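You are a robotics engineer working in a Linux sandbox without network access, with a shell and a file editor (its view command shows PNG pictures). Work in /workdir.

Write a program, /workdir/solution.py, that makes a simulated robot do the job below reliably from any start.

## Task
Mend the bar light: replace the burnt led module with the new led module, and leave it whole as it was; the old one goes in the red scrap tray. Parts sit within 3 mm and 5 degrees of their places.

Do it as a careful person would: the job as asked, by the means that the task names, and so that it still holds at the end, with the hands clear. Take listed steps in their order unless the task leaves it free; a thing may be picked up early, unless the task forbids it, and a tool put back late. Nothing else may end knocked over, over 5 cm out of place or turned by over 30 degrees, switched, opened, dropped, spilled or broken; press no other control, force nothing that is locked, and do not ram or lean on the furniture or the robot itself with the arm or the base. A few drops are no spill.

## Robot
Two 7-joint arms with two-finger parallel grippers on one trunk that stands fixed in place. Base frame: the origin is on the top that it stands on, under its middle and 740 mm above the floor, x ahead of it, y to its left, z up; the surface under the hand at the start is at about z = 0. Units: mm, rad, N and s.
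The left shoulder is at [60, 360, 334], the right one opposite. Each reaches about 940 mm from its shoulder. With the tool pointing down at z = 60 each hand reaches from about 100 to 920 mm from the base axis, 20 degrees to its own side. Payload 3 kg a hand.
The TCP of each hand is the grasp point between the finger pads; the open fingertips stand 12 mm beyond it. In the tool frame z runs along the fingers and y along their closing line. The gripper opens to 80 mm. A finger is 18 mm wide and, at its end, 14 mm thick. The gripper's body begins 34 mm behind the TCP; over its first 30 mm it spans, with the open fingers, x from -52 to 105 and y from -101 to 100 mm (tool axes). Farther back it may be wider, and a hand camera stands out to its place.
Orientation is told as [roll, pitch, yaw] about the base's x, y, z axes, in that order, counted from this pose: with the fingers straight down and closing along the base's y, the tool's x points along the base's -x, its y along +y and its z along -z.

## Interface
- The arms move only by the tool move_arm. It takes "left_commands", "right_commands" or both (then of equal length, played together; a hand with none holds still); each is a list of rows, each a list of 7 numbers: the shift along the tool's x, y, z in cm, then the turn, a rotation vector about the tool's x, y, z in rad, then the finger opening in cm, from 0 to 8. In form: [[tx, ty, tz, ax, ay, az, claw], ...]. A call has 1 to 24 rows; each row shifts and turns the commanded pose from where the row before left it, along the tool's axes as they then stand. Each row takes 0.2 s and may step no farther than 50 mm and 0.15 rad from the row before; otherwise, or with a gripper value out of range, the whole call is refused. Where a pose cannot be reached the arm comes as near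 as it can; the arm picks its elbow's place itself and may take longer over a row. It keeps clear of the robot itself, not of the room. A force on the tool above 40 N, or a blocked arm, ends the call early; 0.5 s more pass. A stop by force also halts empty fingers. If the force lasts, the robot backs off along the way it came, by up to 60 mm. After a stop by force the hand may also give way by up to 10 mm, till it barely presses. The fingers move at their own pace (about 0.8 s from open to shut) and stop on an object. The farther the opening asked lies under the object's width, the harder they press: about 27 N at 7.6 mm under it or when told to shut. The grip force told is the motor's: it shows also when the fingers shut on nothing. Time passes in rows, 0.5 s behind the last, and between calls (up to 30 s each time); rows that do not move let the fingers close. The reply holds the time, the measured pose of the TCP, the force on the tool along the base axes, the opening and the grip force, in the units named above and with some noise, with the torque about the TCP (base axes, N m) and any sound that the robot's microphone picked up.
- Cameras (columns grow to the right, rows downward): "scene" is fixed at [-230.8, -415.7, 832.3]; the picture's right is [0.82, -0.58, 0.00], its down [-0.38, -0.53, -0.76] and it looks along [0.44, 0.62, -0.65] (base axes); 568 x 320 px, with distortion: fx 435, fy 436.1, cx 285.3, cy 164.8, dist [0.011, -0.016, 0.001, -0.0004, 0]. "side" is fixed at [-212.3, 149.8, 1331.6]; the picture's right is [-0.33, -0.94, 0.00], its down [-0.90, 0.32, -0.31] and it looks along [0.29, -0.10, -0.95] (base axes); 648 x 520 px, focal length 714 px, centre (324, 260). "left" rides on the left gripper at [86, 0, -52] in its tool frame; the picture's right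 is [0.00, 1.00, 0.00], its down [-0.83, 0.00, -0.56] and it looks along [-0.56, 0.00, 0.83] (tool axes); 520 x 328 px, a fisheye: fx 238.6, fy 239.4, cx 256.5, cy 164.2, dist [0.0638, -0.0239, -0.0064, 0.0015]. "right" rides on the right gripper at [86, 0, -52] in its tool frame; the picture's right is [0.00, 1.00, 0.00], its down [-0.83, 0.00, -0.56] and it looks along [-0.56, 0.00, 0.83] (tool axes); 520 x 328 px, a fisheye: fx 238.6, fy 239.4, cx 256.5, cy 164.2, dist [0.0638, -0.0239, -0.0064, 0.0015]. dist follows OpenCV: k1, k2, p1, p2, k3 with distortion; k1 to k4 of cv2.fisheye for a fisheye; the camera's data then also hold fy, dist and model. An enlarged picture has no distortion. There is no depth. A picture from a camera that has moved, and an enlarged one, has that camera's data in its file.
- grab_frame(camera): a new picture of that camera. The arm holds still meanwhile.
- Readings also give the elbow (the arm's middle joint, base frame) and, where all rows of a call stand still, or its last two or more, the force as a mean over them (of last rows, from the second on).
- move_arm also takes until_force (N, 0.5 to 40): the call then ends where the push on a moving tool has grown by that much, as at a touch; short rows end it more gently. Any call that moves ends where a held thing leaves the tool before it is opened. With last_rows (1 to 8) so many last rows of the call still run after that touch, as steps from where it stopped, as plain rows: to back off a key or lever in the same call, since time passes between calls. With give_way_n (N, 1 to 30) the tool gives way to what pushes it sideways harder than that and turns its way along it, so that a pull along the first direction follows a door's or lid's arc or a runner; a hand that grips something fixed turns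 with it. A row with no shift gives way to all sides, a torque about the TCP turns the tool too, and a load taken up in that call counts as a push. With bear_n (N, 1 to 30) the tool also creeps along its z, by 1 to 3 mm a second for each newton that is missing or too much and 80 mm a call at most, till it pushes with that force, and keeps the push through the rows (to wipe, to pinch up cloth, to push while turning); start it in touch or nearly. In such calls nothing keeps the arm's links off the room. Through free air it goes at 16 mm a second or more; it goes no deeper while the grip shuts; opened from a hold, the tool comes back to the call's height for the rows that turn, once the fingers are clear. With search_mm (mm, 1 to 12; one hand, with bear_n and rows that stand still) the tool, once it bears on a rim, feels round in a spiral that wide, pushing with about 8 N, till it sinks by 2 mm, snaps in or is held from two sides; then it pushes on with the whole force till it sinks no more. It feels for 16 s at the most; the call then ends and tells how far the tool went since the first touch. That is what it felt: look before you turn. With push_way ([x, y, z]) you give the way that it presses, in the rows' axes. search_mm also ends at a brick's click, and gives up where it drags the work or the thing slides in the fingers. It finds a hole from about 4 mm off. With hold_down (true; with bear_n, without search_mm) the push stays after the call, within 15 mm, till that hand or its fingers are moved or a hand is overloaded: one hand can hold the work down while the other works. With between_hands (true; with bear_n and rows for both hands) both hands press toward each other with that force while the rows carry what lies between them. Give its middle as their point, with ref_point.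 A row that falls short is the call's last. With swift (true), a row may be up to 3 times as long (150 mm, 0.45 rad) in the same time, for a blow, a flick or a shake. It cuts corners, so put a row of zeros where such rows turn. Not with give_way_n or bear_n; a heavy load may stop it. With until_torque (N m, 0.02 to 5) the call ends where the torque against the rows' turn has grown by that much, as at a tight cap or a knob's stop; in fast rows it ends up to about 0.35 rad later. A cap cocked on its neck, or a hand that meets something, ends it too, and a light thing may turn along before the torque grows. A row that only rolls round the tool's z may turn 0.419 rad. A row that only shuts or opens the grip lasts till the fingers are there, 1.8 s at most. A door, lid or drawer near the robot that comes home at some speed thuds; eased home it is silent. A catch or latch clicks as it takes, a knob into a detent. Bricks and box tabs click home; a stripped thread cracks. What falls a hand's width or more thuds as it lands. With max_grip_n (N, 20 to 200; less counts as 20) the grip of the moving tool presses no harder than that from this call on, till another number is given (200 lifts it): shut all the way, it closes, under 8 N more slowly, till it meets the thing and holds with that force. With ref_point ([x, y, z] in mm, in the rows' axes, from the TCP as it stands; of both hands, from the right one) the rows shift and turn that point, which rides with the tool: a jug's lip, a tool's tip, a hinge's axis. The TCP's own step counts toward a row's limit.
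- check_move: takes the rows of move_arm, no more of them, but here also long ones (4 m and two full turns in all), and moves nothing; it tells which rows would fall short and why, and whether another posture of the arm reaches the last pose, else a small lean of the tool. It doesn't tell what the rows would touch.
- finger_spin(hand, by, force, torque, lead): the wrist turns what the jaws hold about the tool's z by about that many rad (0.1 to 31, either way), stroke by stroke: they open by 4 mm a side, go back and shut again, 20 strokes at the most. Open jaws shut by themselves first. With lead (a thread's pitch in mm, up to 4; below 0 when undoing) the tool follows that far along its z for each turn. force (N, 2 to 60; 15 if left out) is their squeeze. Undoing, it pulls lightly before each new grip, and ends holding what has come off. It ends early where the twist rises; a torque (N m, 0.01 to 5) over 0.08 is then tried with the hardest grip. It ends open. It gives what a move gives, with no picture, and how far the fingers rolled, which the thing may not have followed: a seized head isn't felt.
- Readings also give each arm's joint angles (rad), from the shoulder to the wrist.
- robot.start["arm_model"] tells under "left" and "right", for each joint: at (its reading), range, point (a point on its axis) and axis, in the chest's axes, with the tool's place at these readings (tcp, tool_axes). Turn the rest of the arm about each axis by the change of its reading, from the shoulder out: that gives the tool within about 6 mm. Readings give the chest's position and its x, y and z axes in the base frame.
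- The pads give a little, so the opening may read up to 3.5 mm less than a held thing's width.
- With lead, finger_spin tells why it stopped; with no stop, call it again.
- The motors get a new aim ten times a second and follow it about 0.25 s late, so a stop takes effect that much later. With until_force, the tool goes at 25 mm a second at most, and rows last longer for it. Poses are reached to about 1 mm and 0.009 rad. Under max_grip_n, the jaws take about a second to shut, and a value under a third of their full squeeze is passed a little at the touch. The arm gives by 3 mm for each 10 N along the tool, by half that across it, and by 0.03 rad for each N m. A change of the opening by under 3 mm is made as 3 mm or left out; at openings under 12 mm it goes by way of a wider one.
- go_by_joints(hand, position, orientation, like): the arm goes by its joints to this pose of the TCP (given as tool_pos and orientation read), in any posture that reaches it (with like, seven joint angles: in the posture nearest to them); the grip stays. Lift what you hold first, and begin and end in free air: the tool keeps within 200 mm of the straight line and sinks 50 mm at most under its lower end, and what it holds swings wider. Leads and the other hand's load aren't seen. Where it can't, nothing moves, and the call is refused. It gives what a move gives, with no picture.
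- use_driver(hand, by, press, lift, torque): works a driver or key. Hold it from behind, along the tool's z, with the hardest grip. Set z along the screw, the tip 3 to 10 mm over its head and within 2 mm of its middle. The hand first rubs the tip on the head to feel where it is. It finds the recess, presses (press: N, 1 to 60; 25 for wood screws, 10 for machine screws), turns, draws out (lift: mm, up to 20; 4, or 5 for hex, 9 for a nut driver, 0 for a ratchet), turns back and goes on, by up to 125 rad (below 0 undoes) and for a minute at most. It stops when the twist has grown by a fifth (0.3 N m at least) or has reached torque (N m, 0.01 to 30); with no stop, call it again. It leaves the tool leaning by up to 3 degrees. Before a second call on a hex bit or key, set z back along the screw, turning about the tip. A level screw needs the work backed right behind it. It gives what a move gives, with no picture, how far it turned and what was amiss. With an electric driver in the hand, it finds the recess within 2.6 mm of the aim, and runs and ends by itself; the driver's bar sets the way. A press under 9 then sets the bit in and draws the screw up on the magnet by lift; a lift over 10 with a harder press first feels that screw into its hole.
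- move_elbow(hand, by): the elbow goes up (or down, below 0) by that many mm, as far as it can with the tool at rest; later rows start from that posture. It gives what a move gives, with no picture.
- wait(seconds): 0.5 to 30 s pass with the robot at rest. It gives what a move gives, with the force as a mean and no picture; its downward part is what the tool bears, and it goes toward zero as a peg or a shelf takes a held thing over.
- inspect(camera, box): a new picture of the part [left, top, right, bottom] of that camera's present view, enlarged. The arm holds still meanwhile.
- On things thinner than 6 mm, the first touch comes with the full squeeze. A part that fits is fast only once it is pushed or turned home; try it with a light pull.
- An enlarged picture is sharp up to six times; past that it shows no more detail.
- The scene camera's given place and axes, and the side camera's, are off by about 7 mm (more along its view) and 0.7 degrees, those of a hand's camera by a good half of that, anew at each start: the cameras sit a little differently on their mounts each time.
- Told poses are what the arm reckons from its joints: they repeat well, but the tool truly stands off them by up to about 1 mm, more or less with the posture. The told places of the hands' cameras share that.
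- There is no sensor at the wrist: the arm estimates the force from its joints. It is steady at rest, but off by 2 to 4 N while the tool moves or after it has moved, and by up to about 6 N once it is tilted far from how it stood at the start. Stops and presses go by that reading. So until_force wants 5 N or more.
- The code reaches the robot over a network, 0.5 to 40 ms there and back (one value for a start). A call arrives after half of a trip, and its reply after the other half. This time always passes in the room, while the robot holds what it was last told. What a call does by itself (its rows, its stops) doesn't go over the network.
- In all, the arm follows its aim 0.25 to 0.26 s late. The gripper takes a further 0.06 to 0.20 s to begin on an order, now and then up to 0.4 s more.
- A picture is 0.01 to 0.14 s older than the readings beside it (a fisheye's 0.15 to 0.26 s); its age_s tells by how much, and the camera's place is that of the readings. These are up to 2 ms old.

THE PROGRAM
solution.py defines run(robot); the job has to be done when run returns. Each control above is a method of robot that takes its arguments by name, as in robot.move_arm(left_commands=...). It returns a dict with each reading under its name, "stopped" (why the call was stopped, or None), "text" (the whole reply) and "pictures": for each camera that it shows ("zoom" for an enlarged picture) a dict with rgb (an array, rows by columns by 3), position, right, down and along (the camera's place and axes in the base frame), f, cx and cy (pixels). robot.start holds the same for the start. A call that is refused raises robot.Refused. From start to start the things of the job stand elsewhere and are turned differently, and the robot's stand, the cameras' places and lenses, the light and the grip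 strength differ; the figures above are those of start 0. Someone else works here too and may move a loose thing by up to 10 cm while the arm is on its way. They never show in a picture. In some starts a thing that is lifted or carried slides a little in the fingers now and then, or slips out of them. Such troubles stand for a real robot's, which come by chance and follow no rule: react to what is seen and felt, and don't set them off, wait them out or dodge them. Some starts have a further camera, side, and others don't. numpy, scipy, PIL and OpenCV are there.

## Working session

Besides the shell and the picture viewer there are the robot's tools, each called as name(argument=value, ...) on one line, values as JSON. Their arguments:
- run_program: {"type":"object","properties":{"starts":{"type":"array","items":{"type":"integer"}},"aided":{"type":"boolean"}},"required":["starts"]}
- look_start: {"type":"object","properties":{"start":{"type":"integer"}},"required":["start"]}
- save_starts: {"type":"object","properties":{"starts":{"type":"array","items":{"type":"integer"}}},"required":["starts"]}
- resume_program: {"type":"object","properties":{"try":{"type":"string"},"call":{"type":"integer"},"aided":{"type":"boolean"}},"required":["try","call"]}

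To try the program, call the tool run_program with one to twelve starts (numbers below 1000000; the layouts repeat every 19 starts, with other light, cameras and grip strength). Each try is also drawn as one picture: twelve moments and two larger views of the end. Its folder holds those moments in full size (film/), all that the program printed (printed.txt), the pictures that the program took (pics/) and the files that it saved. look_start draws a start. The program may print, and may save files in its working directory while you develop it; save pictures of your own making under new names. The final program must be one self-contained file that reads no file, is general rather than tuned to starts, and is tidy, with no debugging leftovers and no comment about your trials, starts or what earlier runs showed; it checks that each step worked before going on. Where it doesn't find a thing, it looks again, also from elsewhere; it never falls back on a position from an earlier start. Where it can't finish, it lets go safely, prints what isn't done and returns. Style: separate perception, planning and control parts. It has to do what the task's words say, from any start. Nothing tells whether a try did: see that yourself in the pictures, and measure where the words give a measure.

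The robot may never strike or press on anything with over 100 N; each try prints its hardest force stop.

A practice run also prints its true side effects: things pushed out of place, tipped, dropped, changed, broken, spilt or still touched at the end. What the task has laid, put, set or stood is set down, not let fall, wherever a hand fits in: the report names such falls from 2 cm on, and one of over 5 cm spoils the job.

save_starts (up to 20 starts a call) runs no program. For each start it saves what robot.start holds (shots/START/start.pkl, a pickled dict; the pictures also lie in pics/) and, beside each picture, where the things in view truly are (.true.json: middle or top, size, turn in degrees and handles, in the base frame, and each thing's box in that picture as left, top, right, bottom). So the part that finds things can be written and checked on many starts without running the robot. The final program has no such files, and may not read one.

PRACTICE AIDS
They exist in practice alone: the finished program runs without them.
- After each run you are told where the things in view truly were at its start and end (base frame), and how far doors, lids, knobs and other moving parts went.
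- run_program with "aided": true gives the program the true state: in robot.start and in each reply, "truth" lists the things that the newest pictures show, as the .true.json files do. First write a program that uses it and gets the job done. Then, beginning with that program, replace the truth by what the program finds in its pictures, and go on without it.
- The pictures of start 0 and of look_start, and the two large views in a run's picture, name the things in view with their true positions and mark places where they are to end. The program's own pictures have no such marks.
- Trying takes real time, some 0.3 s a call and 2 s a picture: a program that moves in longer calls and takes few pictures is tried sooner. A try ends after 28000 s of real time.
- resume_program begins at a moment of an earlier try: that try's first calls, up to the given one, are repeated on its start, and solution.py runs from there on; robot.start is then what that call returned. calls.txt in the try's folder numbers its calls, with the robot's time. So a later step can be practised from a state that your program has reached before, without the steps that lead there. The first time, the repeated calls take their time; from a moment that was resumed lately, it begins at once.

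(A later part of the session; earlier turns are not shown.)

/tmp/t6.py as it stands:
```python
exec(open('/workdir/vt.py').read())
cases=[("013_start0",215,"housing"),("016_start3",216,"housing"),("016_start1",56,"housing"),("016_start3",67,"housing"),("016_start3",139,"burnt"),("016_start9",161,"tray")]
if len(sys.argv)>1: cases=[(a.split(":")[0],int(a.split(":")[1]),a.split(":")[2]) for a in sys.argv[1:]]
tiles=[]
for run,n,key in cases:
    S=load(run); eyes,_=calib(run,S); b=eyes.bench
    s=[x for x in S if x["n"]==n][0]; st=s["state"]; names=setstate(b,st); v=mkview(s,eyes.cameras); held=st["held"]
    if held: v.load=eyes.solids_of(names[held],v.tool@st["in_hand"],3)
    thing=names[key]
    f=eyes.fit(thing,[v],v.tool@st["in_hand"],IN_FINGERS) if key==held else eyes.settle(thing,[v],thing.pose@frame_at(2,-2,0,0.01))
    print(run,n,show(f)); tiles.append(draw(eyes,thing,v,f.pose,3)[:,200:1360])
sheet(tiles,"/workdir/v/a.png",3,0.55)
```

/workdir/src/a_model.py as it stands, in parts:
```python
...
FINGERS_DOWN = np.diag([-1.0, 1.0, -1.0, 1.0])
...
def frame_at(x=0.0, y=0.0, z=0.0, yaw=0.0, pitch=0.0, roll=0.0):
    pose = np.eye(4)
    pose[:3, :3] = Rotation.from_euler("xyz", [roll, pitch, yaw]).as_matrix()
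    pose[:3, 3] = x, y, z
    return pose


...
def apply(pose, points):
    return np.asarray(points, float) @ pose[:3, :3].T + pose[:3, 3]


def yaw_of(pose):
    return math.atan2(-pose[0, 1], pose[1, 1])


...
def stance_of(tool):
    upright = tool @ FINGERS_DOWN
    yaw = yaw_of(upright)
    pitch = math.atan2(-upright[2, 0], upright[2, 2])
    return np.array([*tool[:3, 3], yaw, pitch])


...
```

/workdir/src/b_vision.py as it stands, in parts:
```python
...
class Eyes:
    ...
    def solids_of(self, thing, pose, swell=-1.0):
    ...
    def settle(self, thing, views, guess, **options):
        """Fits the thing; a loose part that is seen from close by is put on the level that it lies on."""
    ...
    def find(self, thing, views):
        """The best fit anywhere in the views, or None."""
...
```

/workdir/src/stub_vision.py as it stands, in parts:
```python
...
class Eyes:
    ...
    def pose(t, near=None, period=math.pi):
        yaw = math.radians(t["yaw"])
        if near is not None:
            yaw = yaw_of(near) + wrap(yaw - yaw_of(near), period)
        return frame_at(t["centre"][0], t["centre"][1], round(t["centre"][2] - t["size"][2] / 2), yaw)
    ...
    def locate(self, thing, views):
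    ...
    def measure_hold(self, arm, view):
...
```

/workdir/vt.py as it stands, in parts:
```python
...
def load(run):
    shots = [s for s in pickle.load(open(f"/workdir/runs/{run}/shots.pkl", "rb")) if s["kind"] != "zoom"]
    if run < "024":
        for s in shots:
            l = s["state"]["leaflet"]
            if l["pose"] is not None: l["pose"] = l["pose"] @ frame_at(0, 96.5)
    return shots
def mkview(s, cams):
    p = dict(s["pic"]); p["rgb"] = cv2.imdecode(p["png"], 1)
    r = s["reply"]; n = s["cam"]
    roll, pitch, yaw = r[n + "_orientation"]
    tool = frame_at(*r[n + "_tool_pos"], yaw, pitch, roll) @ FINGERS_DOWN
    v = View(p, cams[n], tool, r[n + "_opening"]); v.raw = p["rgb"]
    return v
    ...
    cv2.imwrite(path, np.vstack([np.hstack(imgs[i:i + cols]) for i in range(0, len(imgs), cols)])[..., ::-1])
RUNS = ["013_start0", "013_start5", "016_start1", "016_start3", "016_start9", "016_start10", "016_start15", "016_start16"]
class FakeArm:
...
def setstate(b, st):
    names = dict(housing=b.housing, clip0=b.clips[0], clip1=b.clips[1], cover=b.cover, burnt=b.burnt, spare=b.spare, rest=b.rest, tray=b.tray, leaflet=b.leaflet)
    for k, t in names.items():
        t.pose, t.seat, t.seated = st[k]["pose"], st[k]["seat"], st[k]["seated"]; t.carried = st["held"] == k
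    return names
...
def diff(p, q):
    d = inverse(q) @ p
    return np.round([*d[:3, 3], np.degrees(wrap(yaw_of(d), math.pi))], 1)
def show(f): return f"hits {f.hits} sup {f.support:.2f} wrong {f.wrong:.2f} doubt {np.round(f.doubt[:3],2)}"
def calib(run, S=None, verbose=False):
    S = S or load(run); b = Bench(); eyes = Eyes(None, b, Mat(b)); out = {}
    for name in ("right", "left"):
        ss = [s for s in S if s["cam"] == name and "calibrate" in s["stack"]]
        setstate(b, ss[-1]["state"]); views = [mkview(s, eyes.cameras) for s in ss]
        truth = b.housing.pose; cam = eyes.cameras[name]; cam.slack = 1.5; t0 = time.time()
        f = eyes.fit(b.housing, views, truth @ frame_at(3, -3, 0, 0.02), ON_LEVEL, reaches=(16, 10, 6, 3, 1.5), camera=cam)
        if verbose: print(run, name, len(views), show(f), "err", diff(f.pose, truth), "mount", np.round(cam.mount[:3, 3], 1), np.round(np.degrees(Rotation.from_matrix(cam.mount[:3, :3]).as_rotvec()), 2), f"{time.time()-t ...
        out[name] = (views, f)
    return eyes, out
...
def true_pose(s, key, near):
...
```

View /workdir/runs/024_start19/film.png

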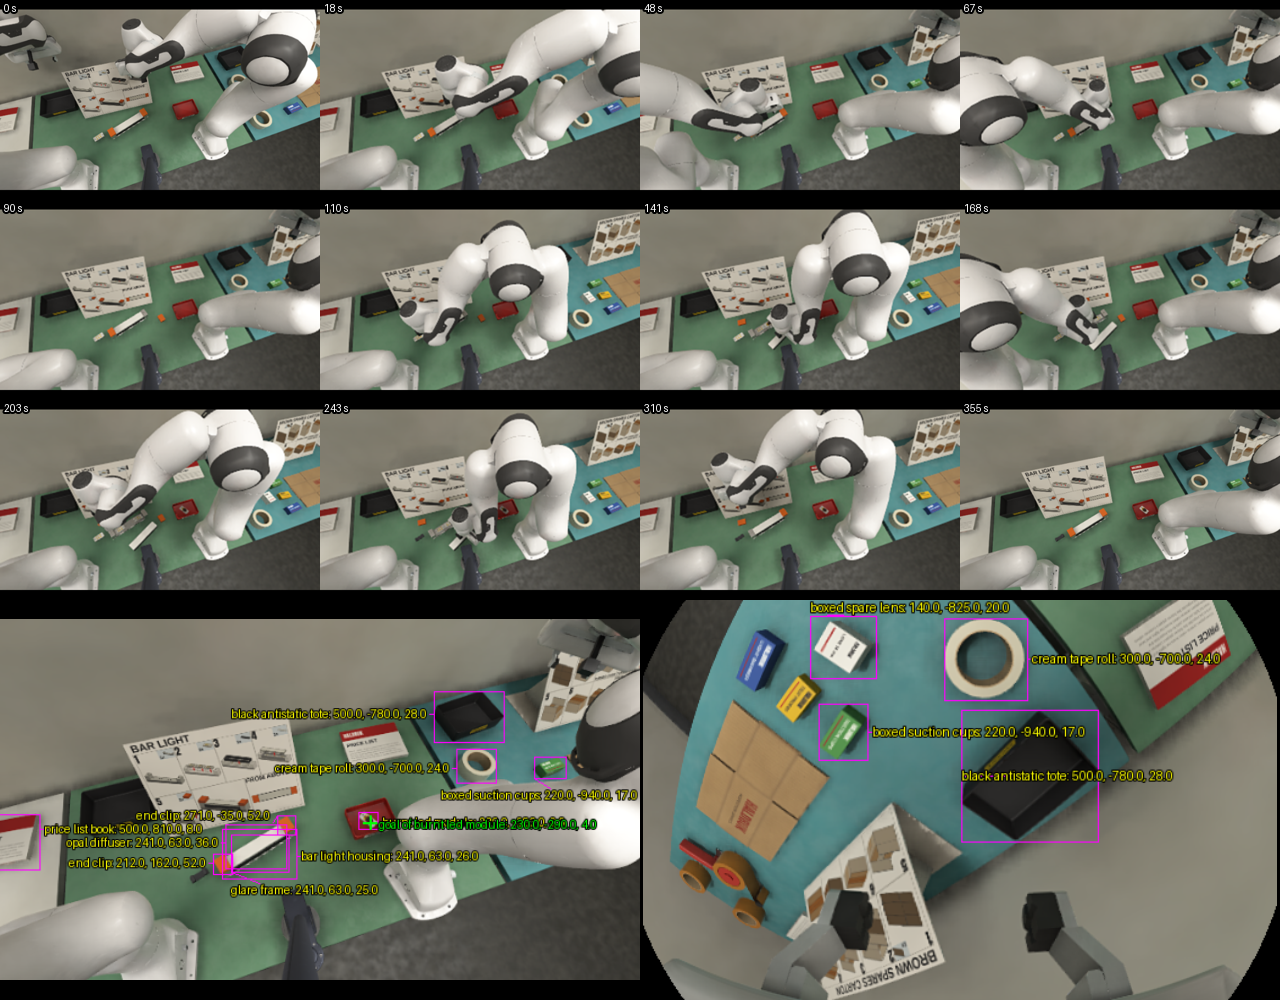

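```bash
cd /workdir; cat > lg.sh <<'EOF'
#!/bin/bash
# lg.sh run from to : compact log
awk -v a=$2 -v b=$3 '{ if ($1 ~ /^[0-9]+$/) n=$1; if (n>=a && n<=b) print }' runs/$1/log.txt | sed -E 's/move_arm //; s/ pos=None.*//; s/t=[0-9.]+ //; s/\.0([],])/\1/g; s/\.0 / /g; s/, /,/g; s/stopped in row/row/; s/the commanded pose is now.*//' | cut -c1-${W:-230}
EOF
chmod +x lg.sh; ./lg.sh 024_start19 146 166; echo; ./lg.sh 024_start19 236 256; echo; ./lg.sh 024_start33 234 250
```

```text
146 grab_frame right pick/grip/look
      bar light [242,62,26] -73 0; led modul [224,119,21] -73 0; led modul [218,242,17] -71 0; glare fra [149,-1,9] -60 0; opal diff [149,-1,20] -60 0; end clip [306,216,8] 180 0; end clip [222,-132,8] -75 0; burnt led [230,-283,9
147 right pick/grip/follow pos=[219.2,241.9,48] o=[0,0,1.899] F=[1.4,-1.3,0.5] open=42.5   
148 right pick/grip/lower pos=[219.7,242.1,26.5] o=[0,0,1.899] F=[1.4,-0.3,0.5] open=42.5   
149 right pick/grip/close/set_claw pos=[219.7,242.2,26.6] o=[-0.002,0,1.899] F=[1.3,-0.6,0.6] open=25.4   
150 right pick/grip/close/set_claw pos=[219.7,242.2,26.6] o=[-0.002,0,1.899] F=[1.4,-0.5,0.4] open=25   
151 right pick/follow pos=[219.1,241.9,40.5] o=[0,0,1.899] F=[0.8,-1.9,-2.3] open=25   
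152 right pick/follow pos=[219.4,242.4,52] o=[0,-0.002,1.899] F=[1.4,-1.8,-2] open=25   
153 grab_frame right pick/look
      bar light [242,62,26] -73 0; led modul [224,119,21] -73 0; led modul [218,242,42] -71 0; glare fra [149,-1,9] -60 0; opal diff [149,-1,20] -60 0; end clip [306,216,8] 180 0; end clip [222,-132,8] -75 0; burnt led [230,-283,9
== place ['right','seat']
155 right place/approach/sight/views/go/follow pos=[241.8,61.7,55.8] o=[-0.002,0,1.868] F=[0.7,0.8,-0.2] open=25   
156 grab_frame right place/approach/sight/views/look
      bar light [242,62,26] -73 0; led modul [224,119,21] -73 0; led modul [241,62,46] -73 0; led modul [259,4,21] -73 0; glare fra [149,-1,9] -60 0; opal diff [149,-1,20] -60 0; end clip [306,216,8] 180 0; end clip [222,-132,8] -
158 right place/set_down/go/follow pos=[242.5,63.7,55.3] o=[0,-0.012,1.866] F=[0.9,0,-0.1] open=25   
159 right place/set_down/lower pos=[241.9,63.3,36] o=[0,-0.009,1.873] F=[1.4,-1.9,1.2] open=25 row 12 (right hand): the force on the tool changed by as much as was asked; the commanded pose now lies on the row's line,as far along 
160 right place/set_down/follow pos=[242,63.1,55.6] o=[0.002,-0.009,1.873] F=[2.9,-0.3,-1.7] open=25   
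== place ['right','seat']
162 right place/approach/sight/views/go/follow pos=[242.3,63.9,54.5] o=[0.002,-0.009,1.874] F=[2.8,-0.3,-0.8] open=25   
163 grab_frame right place/approach/sight/views/look
      bar light [241,62,26] -73 0; led modul [224,119,21] -73 0; led modul [242,64,45] -73 0; led modul [259,5,21] -73 0; glare fra [149,-1,9] -60 0; opal diff [149,-1,20] -60 0; end clip [306,216,8] 180 0; end clip [222,-132,8] -
165 right place/set_down/go/follow pos=[242,63.4,54.4] o=[-0.002,0.003,1.873] F=[2.7,0.3,-0.7] open=25   
166 right place/set_down/lower pos=[242.3,62.7,30.8] o=[-0.001,0,1.873] F=[1,-1.8,5.4] open=25   

236 right place/approach/sight/views/go/follow pos=[206.5,181.3,81.4] o=[-0.005,0.002,1.864] F=[0.6,-0.8,-0.4] open=43.3   
237 grab_frame right place/approach/sight/views/look
      bar light [241,62,26] -73 0; led modul [241,62,21] -73 0; glare fra [241,62,25] -73 0; opal diff [241,62,36] -73 0; end clip [206,179,73] -73 0; end clip [272,-37,52] -73 0; burnt led [230,-283,9] -150 0; module re [218,242,
239 right place/set_down/go/follow pos=[212.6,163,84.4] o=[-0.002,-0.009,1.863] F=[-0.1,0.7,-0.8] open=43.3   
240 right place/set_down/lower pos=[211.9,163.2,66.5] o=[-0.002,-0.009,1.863] F=[0.6,-1.5,-0.8] open=43.3 row 11 (right hand): the force on the tool changed by as much as was asked; the commanded pose now lies on the row's line,as
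241 right place/set_down/follow pos=[211.8,163,86.9] o=[-0.002,-0.009,1.863] F=[1,-0.7,-1.5] open=43.3   
== place ['right','seat']
243 right place/approach/sight/views/go/follow pos=[205.7,182,85.4] o=[-0.002,-0.009,1.863] F=[0.6,-2.7,-0.1] open=43.3   
244 grab_frame right place/approach/sight/views/look
      bar light [241,63,26] -73 0; led modul [241,63,21] -73 0; glare fra [241,63,25] -73 0; opal diff [241,63,36] -73 0; end clip [206,180,77] -73 1; end clip [271,-36,52] -73 0; burnt led [230,-283,9] -150 0; module re [218,242,
246 right place/set_down/go/follow pos=[212,163.3,85.2] o=[0.002,-0.004,1.862] F=[-0.2,0.4,-0.5] open=43.3   
247 right place/set_down/lower pos=[211.8,164,61] o=[0.002,-0.005,1.862] F=[1,-1.3,1] open=43.3 row 13 (right hand): the force on the tool changed by as much as was asked; the commanded pose now lies on the row's line,as far along
248 right place/latch/lower pos=[211.9,164.1,60.7] o=[0,-0.004,1.864] F=[-0.6,-7.4,16.8] open=43.3   
249 right place/latch/lower pos=[211.5,164.2,59.9] o=[0,-0.002,1.864] F=[-1,-9.1,19.5] open=43.3  ['heard: snap'] 
250 right place/latch/follow pos=[211.5,164.2,59.9] o=[0,-0.002,1.864] F=[0.9,-1.7,3.4] open=43.3   
251 right place/release/set_claw pos=[211.8,164.1,58.7] o=[-0.005,-0.009,1.864] F=[1.1,-1.7,0.6] open=60.5   
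252 right place/back_off/follow pos=[211.4,163.8,83.1] o=[-0.005,-0.009,1.864] F=[1,-1.4,-2.3] open=60.5   
253 grab_frame right place/confirm/seen_in_seat/look
      bar light [241,63,26] -73 0; led modul [241,63,21] -73 0; glare fra [241,63,25] -73 0; opal diff [241,63,36] -73 0; end clip [212,162,52] -73 0; end clip [271,-35,52] -73 0; burnt led [230,-283,9] -150 0; module re [218,242,
255 right leave/rise/go/follow pos=[212,164,109.4] o=[-0.005,-0.009,1.864] F=[0,-0.5,-1.5] open=60.5   

234 right pick/follow pos=[282.3,47.8,39] o=[0,0.002,0.258] F=[0.9,-0.2,-2.2] open=43.7   
235 grab_frame right pick/look
      bar light [134,63,26] -80 0; led modul [134,63,21] -80 0; glare fra [135,63,25] -80 0; opal diff [135,63,36] -80 0; end clip [282,47,33] -165 0; end clip [152,-38,52] -80 0; burnt led [164,-198,9] -143 0; module re [243,159,
== place ['right','seat']
237 right place/approach/sight/views/go/follow pos=[118.3,166.6,99] o=[0,0,1.737] F=[0.4,-0.7,-2.1] open=43.7   
238 grab_frame right place/approach/sight/views/look
      bar light [134,63,26] -80 0; led modul [134,63,21] -80 0; glare fra [135,63,25] -80 0; opal diff [135,63,36] -80 0; end clip [119,166,93] -80 0; end clip [152,-38,52] -80 0; burnt led [164,-198,9] -143 0; module re [243,159,
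240 right place/set_down/go/follow pos=[116.2,166.7,82.8] o=[0,0,1.752] F=[-0.8,-1,-0.9] open=43.7   
241 right place/set_down/lower pos=[115.8,166.2,64.5] o=[0,0,1.752] F=[-0.4,-0.9,-1.2] open=43.7 row 12 (right hand): the force on the tool changed by as much as was asked; the commanded pose now lies on the row's line,as far alon
242 right place/set_down/follow pos=[116.4,166,84.8] o=[0,0,1.752] F=[-0.5,-0.3,-2] open=43.7   
== place ['right','seat']
244 right place/approach/sight/views/go/follow pos=[116.3,166.3,98.1] o=[0,0,1.752] F=[0.6,-0.3,-1.5] open=43.7   
245 grab_frame right place/approach/sight/views/look
      bar light [134,63,26] -80 0; led modul [134,63,21] -80 0; glare fra [135,63,25] -80 0; opal diff [135,63,36] -80 0; end clip [117,166,92] -79 0; end clip [152,-38,52] -80 0; burnt led [164,-198,9] -143 0; module re [243,159,
247 right place/set_down/go/follow pos=[115.8,166.2,82.7] o=[0,-0.002,1.754] F=[0.1,-0.3,-1.5] open=43.7   
248 right place/set_down/lower pos=[116.3,166.3,59.5] o=[0,0,1.752] F=[-0.5,-2,0.3] open=43.7 row 13 (right hand): the force on the tool changed by as much as was asked; the commanded pose now lies on the row's line,as far along a
249 right place/latch/lower pos=[116.3,166.3,59.2] o=[-0.002,0,1.754] F=[-0.5,-8.4,16.6] open=43.7   
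250 right place/latch/lower pos=[116.3,166.2,58.2] o=[-0.002,0,1.754] F=[0.3,-10.3,18.7] open=43.7  ['heard: snap'] 
```

```bash
cd /workdir; cat > rel.py <<'EOF'
"""error of (seat - held part) as seen vs truth, in the tool's upright frame"""
exec(open('/workdir/vt.py').read())
import collections,os
def collect(runs):
    data=[]
    for run in runs:
        S=load(run); eyes,_=calib(run,S); b=eyes.bench
        for i,s in enumerate(S):
            st=s["state"]; held=st["held"]
            if not held or "approach/sight" not in s["stack"] or held=="burnt" or not s["truth"]: continue
            data.append((run,eyes,s,mkview(s,eyes.cameras)))
    return data
def evaluate(data,verbose=True):
    out=collections.defaultdict(list)
    for run,eyes,s,v in data:
        b=eyes.bench; st=s["state"]; held=st["held"]; names=setstate(b,st); part=names[held]
        arm=FakeArm(s["cam"]); arm.held=part; arm.in_hand=st["in_hand"]
        v.load=eyes.solids_of(part,v.tool@arm.in_hand,3)
        ok=eyes.measure_hold(arm,v); f=eyes.locate(b.housing,[v])
        if f is None: print(run,s["n"],"no housing"); continue
        P=v.tool@arm.in_hand; U=frame_at(yaw=yaw_of(v.tool@FINGERS_DOWN))[:3,:3]
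        tp=true_pose(s,held,P); th=true_pose(s,"housing",b.housing.pose)
        if tp is None or th is None: continue
        if held.startswith("clip"):
            # better truth of the housing: mean over its modules, all share the pose
            pass
        seat=(b.housing.pose@part.seat)[:3,3]; th=th if th[:2,0]@b.housing.pose[:2,0]>0 else th@frame_at(yaw=math.pi)
        tseat=th[:3,3]+b.housing.pose[:3,:3]@part.seat[:3,3]
        ep=U.T@(apply(P,[0,0,part.shape.height/2 if held!="cover" else 9])-tp[:3,3]-[0,0,part.shape.height/2 if held!="cover" else 9]); eh=U.T@(seat-tseat)
        pitch=np.degrees(stance_of(U_(U)@P@FINGERS_DOWN)[4])
        out[held[:4]].append([*ep,*eh[:2],*(eh-ep)[:2],pitch])
        if verbose: print(run[4:],s["n"],s["cam"][0],held,"part",ep.round(1),"seat",eh[:2].round(1),"rel",(eh-ep)[:2].round(1),"pitch %.1f"%pitch,"doubt",f.doubt[:2].round(2),ok)
    for k,L in out.items(): print(k,len(L),"mean",np.mean(L,0).round(2),"sd",np.std(L,0).round(2))
def U_(U):
    T=np.eye(4); T[:3,:3]=U.T; return T
if __name__=="__main__":
    evaluate(collect([os.path.basename(p) for a in sys.argv[1:] for p in sorted(glob.glob(f"runs/{a}*"))]))
EOF
sed -i 's/cam.slack = 1.5/cam.calibrated = True/' vt.py; python3 rel.py 024
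```

```text
start19 156 r spare part [-2.1 -0.8  1.3] seat [ 0.1 -0.3] rel [2.2 0.5] pitch -0.5 doubt [0.09 0.19] True
start19 163 r spare part [-0.7 -0.3  0.5] seat [-0.2 -1.3] rel [ 0.6 -1. ] pitch 0.4 doubt [0.09 0.17] True
start19 183 r cover part [ 0.  -1.1 -1.1] seat [0.2 0. ] rel [0.2 1.1] pitch 0.0 doubt [0.1  0.13] True
start19 209 l clip0 part [0.3 0.8 0.3] seat [0.9 0.6] rel [ 0.6 -0.2] pitch 0.6 doubt [0.21 0.34] True
start19 237 r clip1 part [ 0.6 -1.3 -0.1] seat [ 1. -1.] rel [0.4 0.3] pitch 0.6 doubt [0.22 0.34] True
start19 244 r clip1 part [ 0.9 -0.5 -0.3] seat [ 0.8 -0.7] rel [-0.1 -0.3] pitch -0.0 doubt [0.23 0.35] True
start23 156 r spare part [-0.7  0.8  0.5] seat [-0.6  0.8] rel [ 0.1 -0. ] pitch -0.2 doubt [0.1  0.16] True
start23 176 r cover part [ 0.  -0.1 -1.2] seat [0.3 1. ] rel [0.3 1. ] pitch -0.6 doubt [0.11 0.13] True
start23 196 r clip0 part [ 0.4  0.4 -0.4] seat [0.3 0.9] rel [-0.1  0.5] pitch -0.3 doubt [0.14 0.39] True
start23 217 r clip1 part [ 0.3  0.1 -0. ] seat [1.4 1.7] rel [1.  1.6] pitch 0.0 doubt [0.27 0.37] True
start27 194 l spare part [-1.5 -0.8  0.7] seat [ 0.1 -0.5] rel [1.6 0.3] pitch -0.0 doubt [0.1  0.17] True
start27 214 l cover part [ 0.7  0.1 -0.9] seat [-0.4 -0.3] rel [-1.1 -0.4] pitch 0.3 doubt [0.1  0.13] True
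start27 239 r clip0 part [ 0.8 -0.8  0.1] seat [ 0.8 -1.1] rel [-0.  -0.3] pitch -0.4 doubt [0.15 0.29] True
start27 260 r clip1 part [ 1.2 -0.9  0.3] seat [ 1.8 -2. ] rel [ 0.5 -1.1] pitch 0.1 doubt [0.2  0.38] True
start30 149 l spare part [-1.2 -0.4  0.6] seat [ 0.2 -0.3] rel [1.4 0.1] pitch 0.5 doubt [0.1 0.2] True
start30 173 r cover part [ 0.5  0.1 -0.9] seat [-0.4  0.7] rel [-0.8  0.6] pitch -0.0 doubt [0.09 0.11] True
start30 176 r cover part [ 0.5  0.2 -1. ] seat [-0.4  0.7] rel [-0.9  0.5] pitch 0.0 doubt [0.09 0.11] True
start30 201 l clip0 part [ 0.5 -0.5  0.3] seat [-7.2 -1.3] rel [-7.7 -0.8] pitch 0.2 doubt [0.69 0.34] True
start30 204 l clip0 part [-0.2 -0.8  0.1] seat [ 1.8 -0.8] rel [2.  0.1] pitch 0.4 doubt [0.48 0.29] True
start30 225 l clip1 part [ 0.6  0.2 -0.2] seat [0.6 1.8] rel [-0.   1.6] pitch -0.5 doubt [0.22 0.39] True
start32 177 r spare part [-1.3 -0.4  0.1] seat [-0.6 -1. ] rel [ 0.8 -0.7] pitch -0.1 doubt [0.08 0.17] True
start32 198 r cover part [-1.9 -0.1 -0.6] seat [-1.1 -0.7] rel [ 0.8 -0.6] pitch 0.1 doubt [0.17 0.12] True
start32 223 l clip0 part [ 0.4 -1.   0.1] seat [ 1.7 -0.6] rel [1.3 0.4] pitch 0.2 doubt [0.19 0.37] True
start32 273 r clip1 part [-0.8 -1.   0. ] seat [ 0.1 -0.4] rel [0.9 0.6] pitch 0.5 doubt [0.19 0.45] True
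start33 177 r spare part [1.5 1.2 0.5] seat [2.  0.8] rel [ 0.6 -0.4] pitch -0.2 doubt [0.09 0.16] True
start33 197 r cover part [ 2.2  0.8 -0.9] seat [1.6 0.2] rel [-0.6 -0.6] pitch -0.4 doubt [0.13 0.12] True
start33 217 r clip0 part [ 2.3  0.9 -0.7] seat [0.8 0.2] rel [-1.5 -0.7] pitch -0.1 doubt [0.19 0.31] True
start33 238 r clip1 part [1.8 1.7 0.1] seat [ 2.8 -0.3] rel [ 0.9 -2. ] pitch 0.1 doubt [0.24 0.29] True
start33 245 r clip1 part [ 1.6  1.3 -0.2] seat [ 2.5 -0.7] rel [ 0.9 -2. ] pitch 0.2 doubt [0.24 0.3 ] True
spar 7 mean [-0.86 -0.11  0.59  0.16 -0.28  1.02 -0.17  0.  ] sd [1.06 0.74 0.32 0.82 0.76 0.67 0.51 0.32]
cove 7 mean [ 0.28 -0.   -0.96 -0.02  0.24 -0.3   0.24 -0.08] sd [1.12 0.53 0.2  0.8  0.55 0.67 0.69 0.28]
clip 15 mean [ 0.72 -0.1  -0.04  0.66 -0.26 -0.06 -0.16  0.11] sd [0.76 0.91 0.27 2.24 1.05 2.19 1.04 0.33]
```

```bash
cd /workdir; sed -i 's/\[:,200:1360\]/[:,430:1130]/; s/,3,0.55)/,3,0.85)/' /tmp/t6.py; python3 /tmp/t6.py 024_start30:201:housing 024_start30:204:housing 024_start33:238:housing 024_start23:217:housing 024_start19:237:housing 024_start30:225:housing
```

```text
024_start30 201 hits 72 sup 0.73 wrong 0.00 doubt [9.99 0.32 0.  ]
024_start30 204 hits 73 sup 0.73 wrong 0.00 doubt [0.49 0.29 0.  ]
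024_start33 238 hits 86 sup 0.76 wrong 0.00 doubt [0.24 0.29 0.  ]
024_start23 217 hits 70 sup 0.69 wrong 0.00 doubt [0.27 0.37 0.  ]
024_start19 237 hits 67 sup 0.66 wrong 0.00 doubt [0.22 0.34 0.  ]
024_start30 225 hits 62 sup 0.62 wrong 0.00 doubt [0.22 0.39 0.  ]
```

View /workdir/v/a.png

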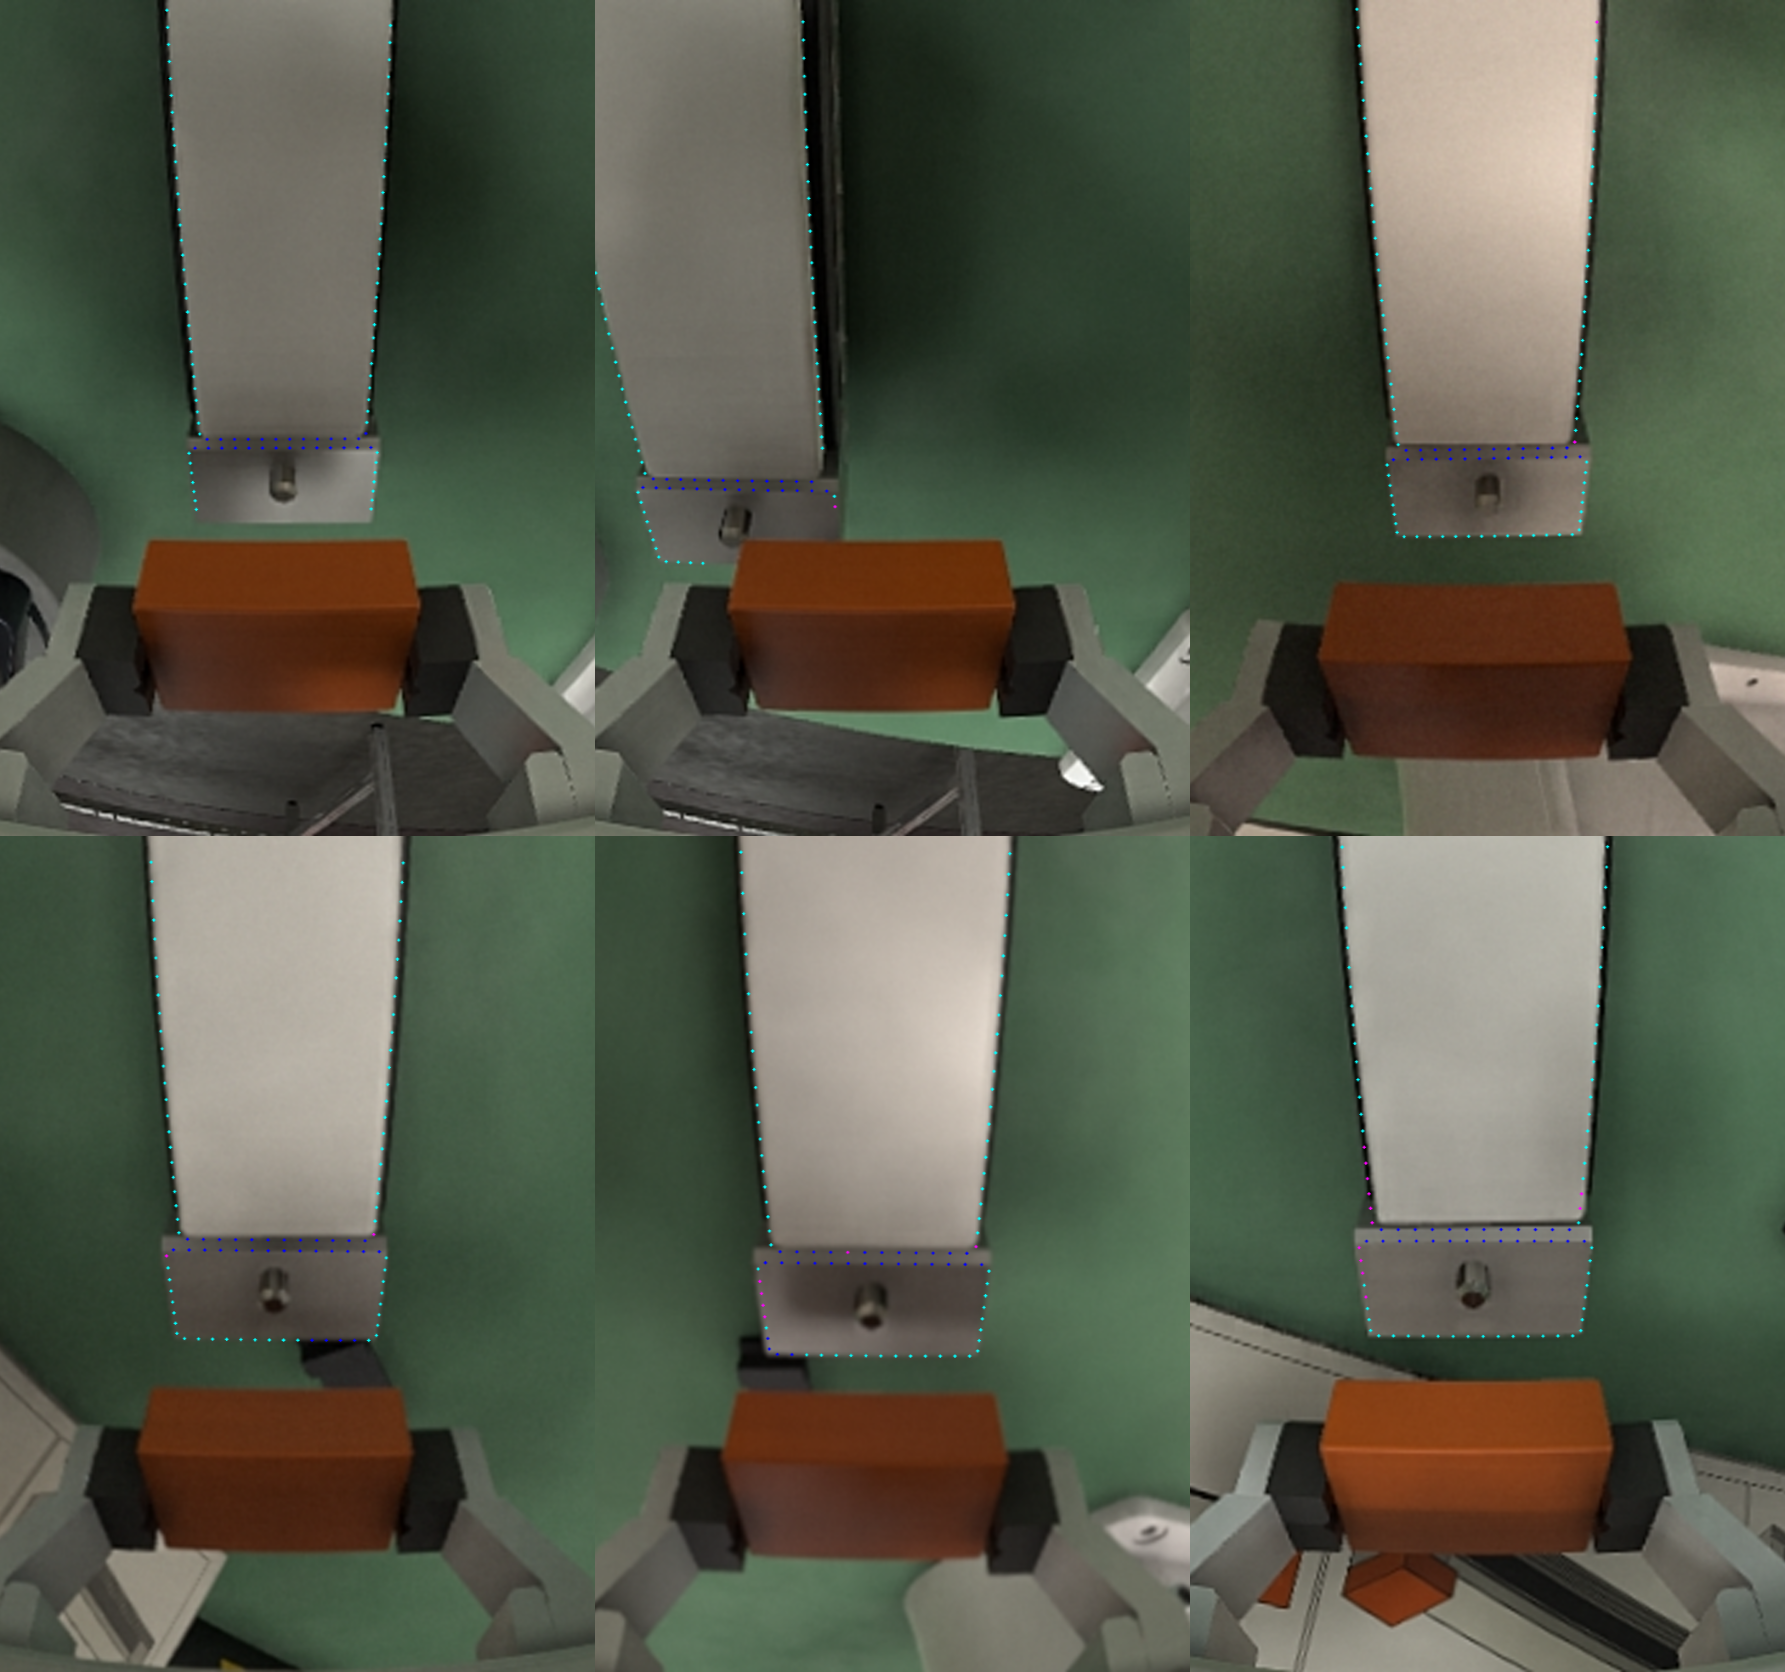

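```bash
cd /workdir; python3 - <<'EOF'
def sub(path, a, b):
    s=open(path).read(); assert a in s, (path,a); open(path,'w').write(s.replace(a,b,1))
sub('rel.py','''        tseat=th[:3,3]+b.housing.pose[:3,:3]@part.seat[:3,3]
''','''        tseat=(th@part.seat)[:3,3]
        if held.startswith("clip"):
            oc=[t for t in s["truth"] if t["name"]=="end clip" and t["centre"][2]==52 and np.hypot(*(np.array(t["centre"][:2])-tseat[:2]))>150]
            if oc: tseat=(tseat+np.r_[2*th[:2,3]-oc[0]["centre"][:2],tseat[2]])/2
''')
sub('rel.py','''eyes.measure_hold(arm,v); f=''','''eyes.measure_hold(arm,v); v.load=eyes.solids_of(part,v.tool@arm.in_hand,SWELL); f=''')
sub('rel.py','import collections,os','import collections,os\nSWELL=3')
EOF
cat > /tmp/t13.py <<'EOF'
__name__="x"
exec(open('/workdir/rel.py').read())
import os
data=collect(["013_start0","016_start3","016_start9"]+[os.path.basename(p) for p in sorted(glob.glob("/workdir/runs/024*"))])
d=[x for x in data if x[0]=="024_start30" and x[2]["n"]==201]
run,eyes,s,v=d[0]; b=eyes.bench; st=s["state"]; names=setstate(b,st); part=names[st["held"]]
for sw in (3,1.5):
    setstate(b,st); v.load=eyes.solids_of(part,v.tool@st["in_hand"],sw)
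    f=eyes.settle(b.housing,[v],b.housing.pose); g=eyes.find(b.housing,[v]); print(sw,show(f),diff(f.pose,b.housing.pose), g and (show(g),diff(g.pose,b.housing.pose)))
sp=[x for x in data if x[2]["state"]["held"]=="spare"]
for ROUNDING in (0.25,0.1,0.0,-0.1):
    print("R",ROUNDING); evaluate(sp,False)
ROUNDING=.25
for LED_RADIUS in (3.2,3.5):
    print("LED",LED_RADIUS); evaluate(sp,False)
LED_RADIUS=3.35
cl=[x for x in data if x[2]["state"]["held"].startswith("clip") and x[0]>"02"]
SWELL=1.5; evaluate(cl)
EOF
python3 /tmp/t13.py
```

```text
3 hits 70 sup 0.64 wrong 0.05 doubt [0.69 0.34 0.  ] [-6.8 -0.5  0.   0.1] ('hits 87 sup 0.77 wrong 0.00 doubt [0.24 0.3  0.  ]', array([ 1.4, -0.4,  0. ,  0.1]))
1.5 hits 89 sup 0.77 wrong 0.00 doubt [0.24 0.29 0.  ] [ 2.2 -0.4  0.   0.1] ('hits 89 sup 0.77 wrong 0.00 doubt [0.24 0.29 0.  ]', array([ 2.2, -0.4,  0. ,  0.1]))
R 0.25
spar 7 mean [-0.86 -0.11  0.59  0.16 -0.27  1.02 -0.17  0.  ] sd [1.06 0.74 0.32 0.82 0.75 0.67 0.51 0.32]
R 0.1
spar 7 mean [-0.23 -0.11  0.19  0.17 -0.3   0.39 -0.2   0.12] sd [1.13 0.74 0.4  0.82 0.75 0.77 0.51 0.34]
R 0.0
spar 7 mean [ 0.18 -0.1  -0.06  0.17 -0.32 -0.01 -0.22  0.23] sd [1.08 0.75 0.4  0.82 0.74 0.76 0.52 0.41]
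R -0.1
spar 7 mean [ 0.48 -0.1  -0.25  0.17 -0.34 -0.32 -0.24  0.33] sd [1.1  0.75 0.4  0.82 0.73 0.82 0.52 0.51]
LED 3.2
spar 7 mean [-1.26 -0.08  0.84  0.16 -0.28  1.42 -0.2   0.11] sd [1.05 0.73 0.36 0.82 0.76 0.7  0.51 0.27]
LED 3.5
spar 7 mean [-0.53 -0.13  0.42  0.18 -0.28  0.71 -0.15  0.01] sd [1.05 0.73 0.29 0.82 0.76 0.67 0.51 0.38]
start19 209 l clip0 part [0.3 0.8 0.3] seat [0.9 1. ] rel [0.6 0.1] pitch 0.6 doubt [0.21 0.34] True
start19 237 r clip1 part [ 0.6 -1.3 -0.1] seat [ 0.6 -1.5] rel [ 0.  -0.2] pitch 0.6 doubt [0.22 0.34] True
start19 244 r clip1 part [ 0.9 -0.5 -0.3] seat [ 0.6 -1. ] rel [-0.3 -0.5] pitch -0.0 doubt [0.23 0.35] True
start23 196 r clip0 part [ 0.4  0.4 -0.4] seat [0.3 1. ] rel [-0.1  0.6] pitch -0.3 doubt [0.14 0.35] True
start23 217 r clip1 part [ 0.3  0.1 -0. ] seat [1.4 0.6] rel [1.1 0.5] pitch 0.0 doubt [0.27 0.37] True
start27 239 r clip0 part [ 0.8 -0.8  0.1] seat [ 0.8 -1.5] rel [-0.  -0.7] pitch -0.4 doubt [0.16 0.27] True
start27 260 r clip1 part [ 1.2 -0.9  0.3] seat [ 1.9 -0.5] rel [0.7 0.4] pitch 0.1 doubt [0.2  0.38] True
start30 201 l clip0 part [ 0.5 -0.5  0.3] seat [ 1.8 -0.3] rel [1.3 0.2] pitch 0.2 doubt [0.24 0.29] True
start30 204 l clip0 part [-0.2 -0.8  0.1] seat [ 1.8 -0.6] rel [2.  0.2] pitch 0.4 doubt [0.43 0.3 ] True
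start30 225 l clip1 part [ 0.6  0.2 -0.2] seat [0.5 1. ] rel [-0.1  0.8] pitch -0.5 doubt [0.22 0.39] True
start32 223 l clip0 part [ 0.4 -1.   0.1] seat [ 1.7 -0.6] rel [1.3 0.4] pitch 0.2 doubt [0.19 0.37] True
start32 273 r clip1 part [-0.8 -1.   0. ] seat [ 0.4 -0.3] rel [1.2 0.7] pitch 0.5 doubt [0.19 0.45] True
start33 217 r clip0 part [ 2.3  0.9 -0.7] seat [0.8 0.7] rel [-1.5 -0.1] pitch -0.1 doubt [0.19 0.28] True
start33 238 r clip1 part [1.8 1.7 0.1] seat [3.  0.5] rel [ 1.1 -1.2] pitch 0.1 doubt [0.24 0.29] True
start33 245 r clip1 part [ 1.6  1.3 -0.2] seat [2.7 0.2] rel [ 1.1 -1.1] pitch 0.2 doubt [0.24 0.3 ] True
clip 15 mean [ 0.72 -0.1  -0.04  1.27 -0.08  0.56  0.02  0.11] sd [0.76 0.91 0.27 0.82 0.84 0.85 0.61 0.33]
```

```bash
cd /workdir && ls && wc -l src/*.py && cat build.sh
```

```text
build.sh
e1.py
explib.py
fake.py
fk.sh
lg.sh
mm.py
montage.py
pics
pp.sh
rel.py
runs
shots
solution.py
src
src_bak3
start0
tools_list.py
v
vt.py
   192 src/a_model.py
   577 src/b_vision.py
   584 src/c_plan.py
   168 src/d_control.py
    72 src/dev.py
   438 src/e_task.py
    87 src/stub_vision.py
    15 src/x_hand.py
    25 src/x_map.py
    32 src/x_park.py
  2190 total
#!/bin/bash
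# build.sh stub|dev|final [extra file]
cd /workdir/src
case $1 in
 stub) cat a_model.py stub_vision.py c_plan.py d_control.py e_task.py dev.py $2 > ../solution.py;;
 dev) cat a_model.py b_vision.py c_plan.py d_control.py e_task.py dev.py $2 > ../solution.py;;
 final) cat a_model.py b_vision.py c_plan.py d_control.py e_task.py > ../solution.py;;
esac
python3 -c "import ast;ast.parse(open('/workdir/solution.py').read())" && wc -l ../solution.py
```

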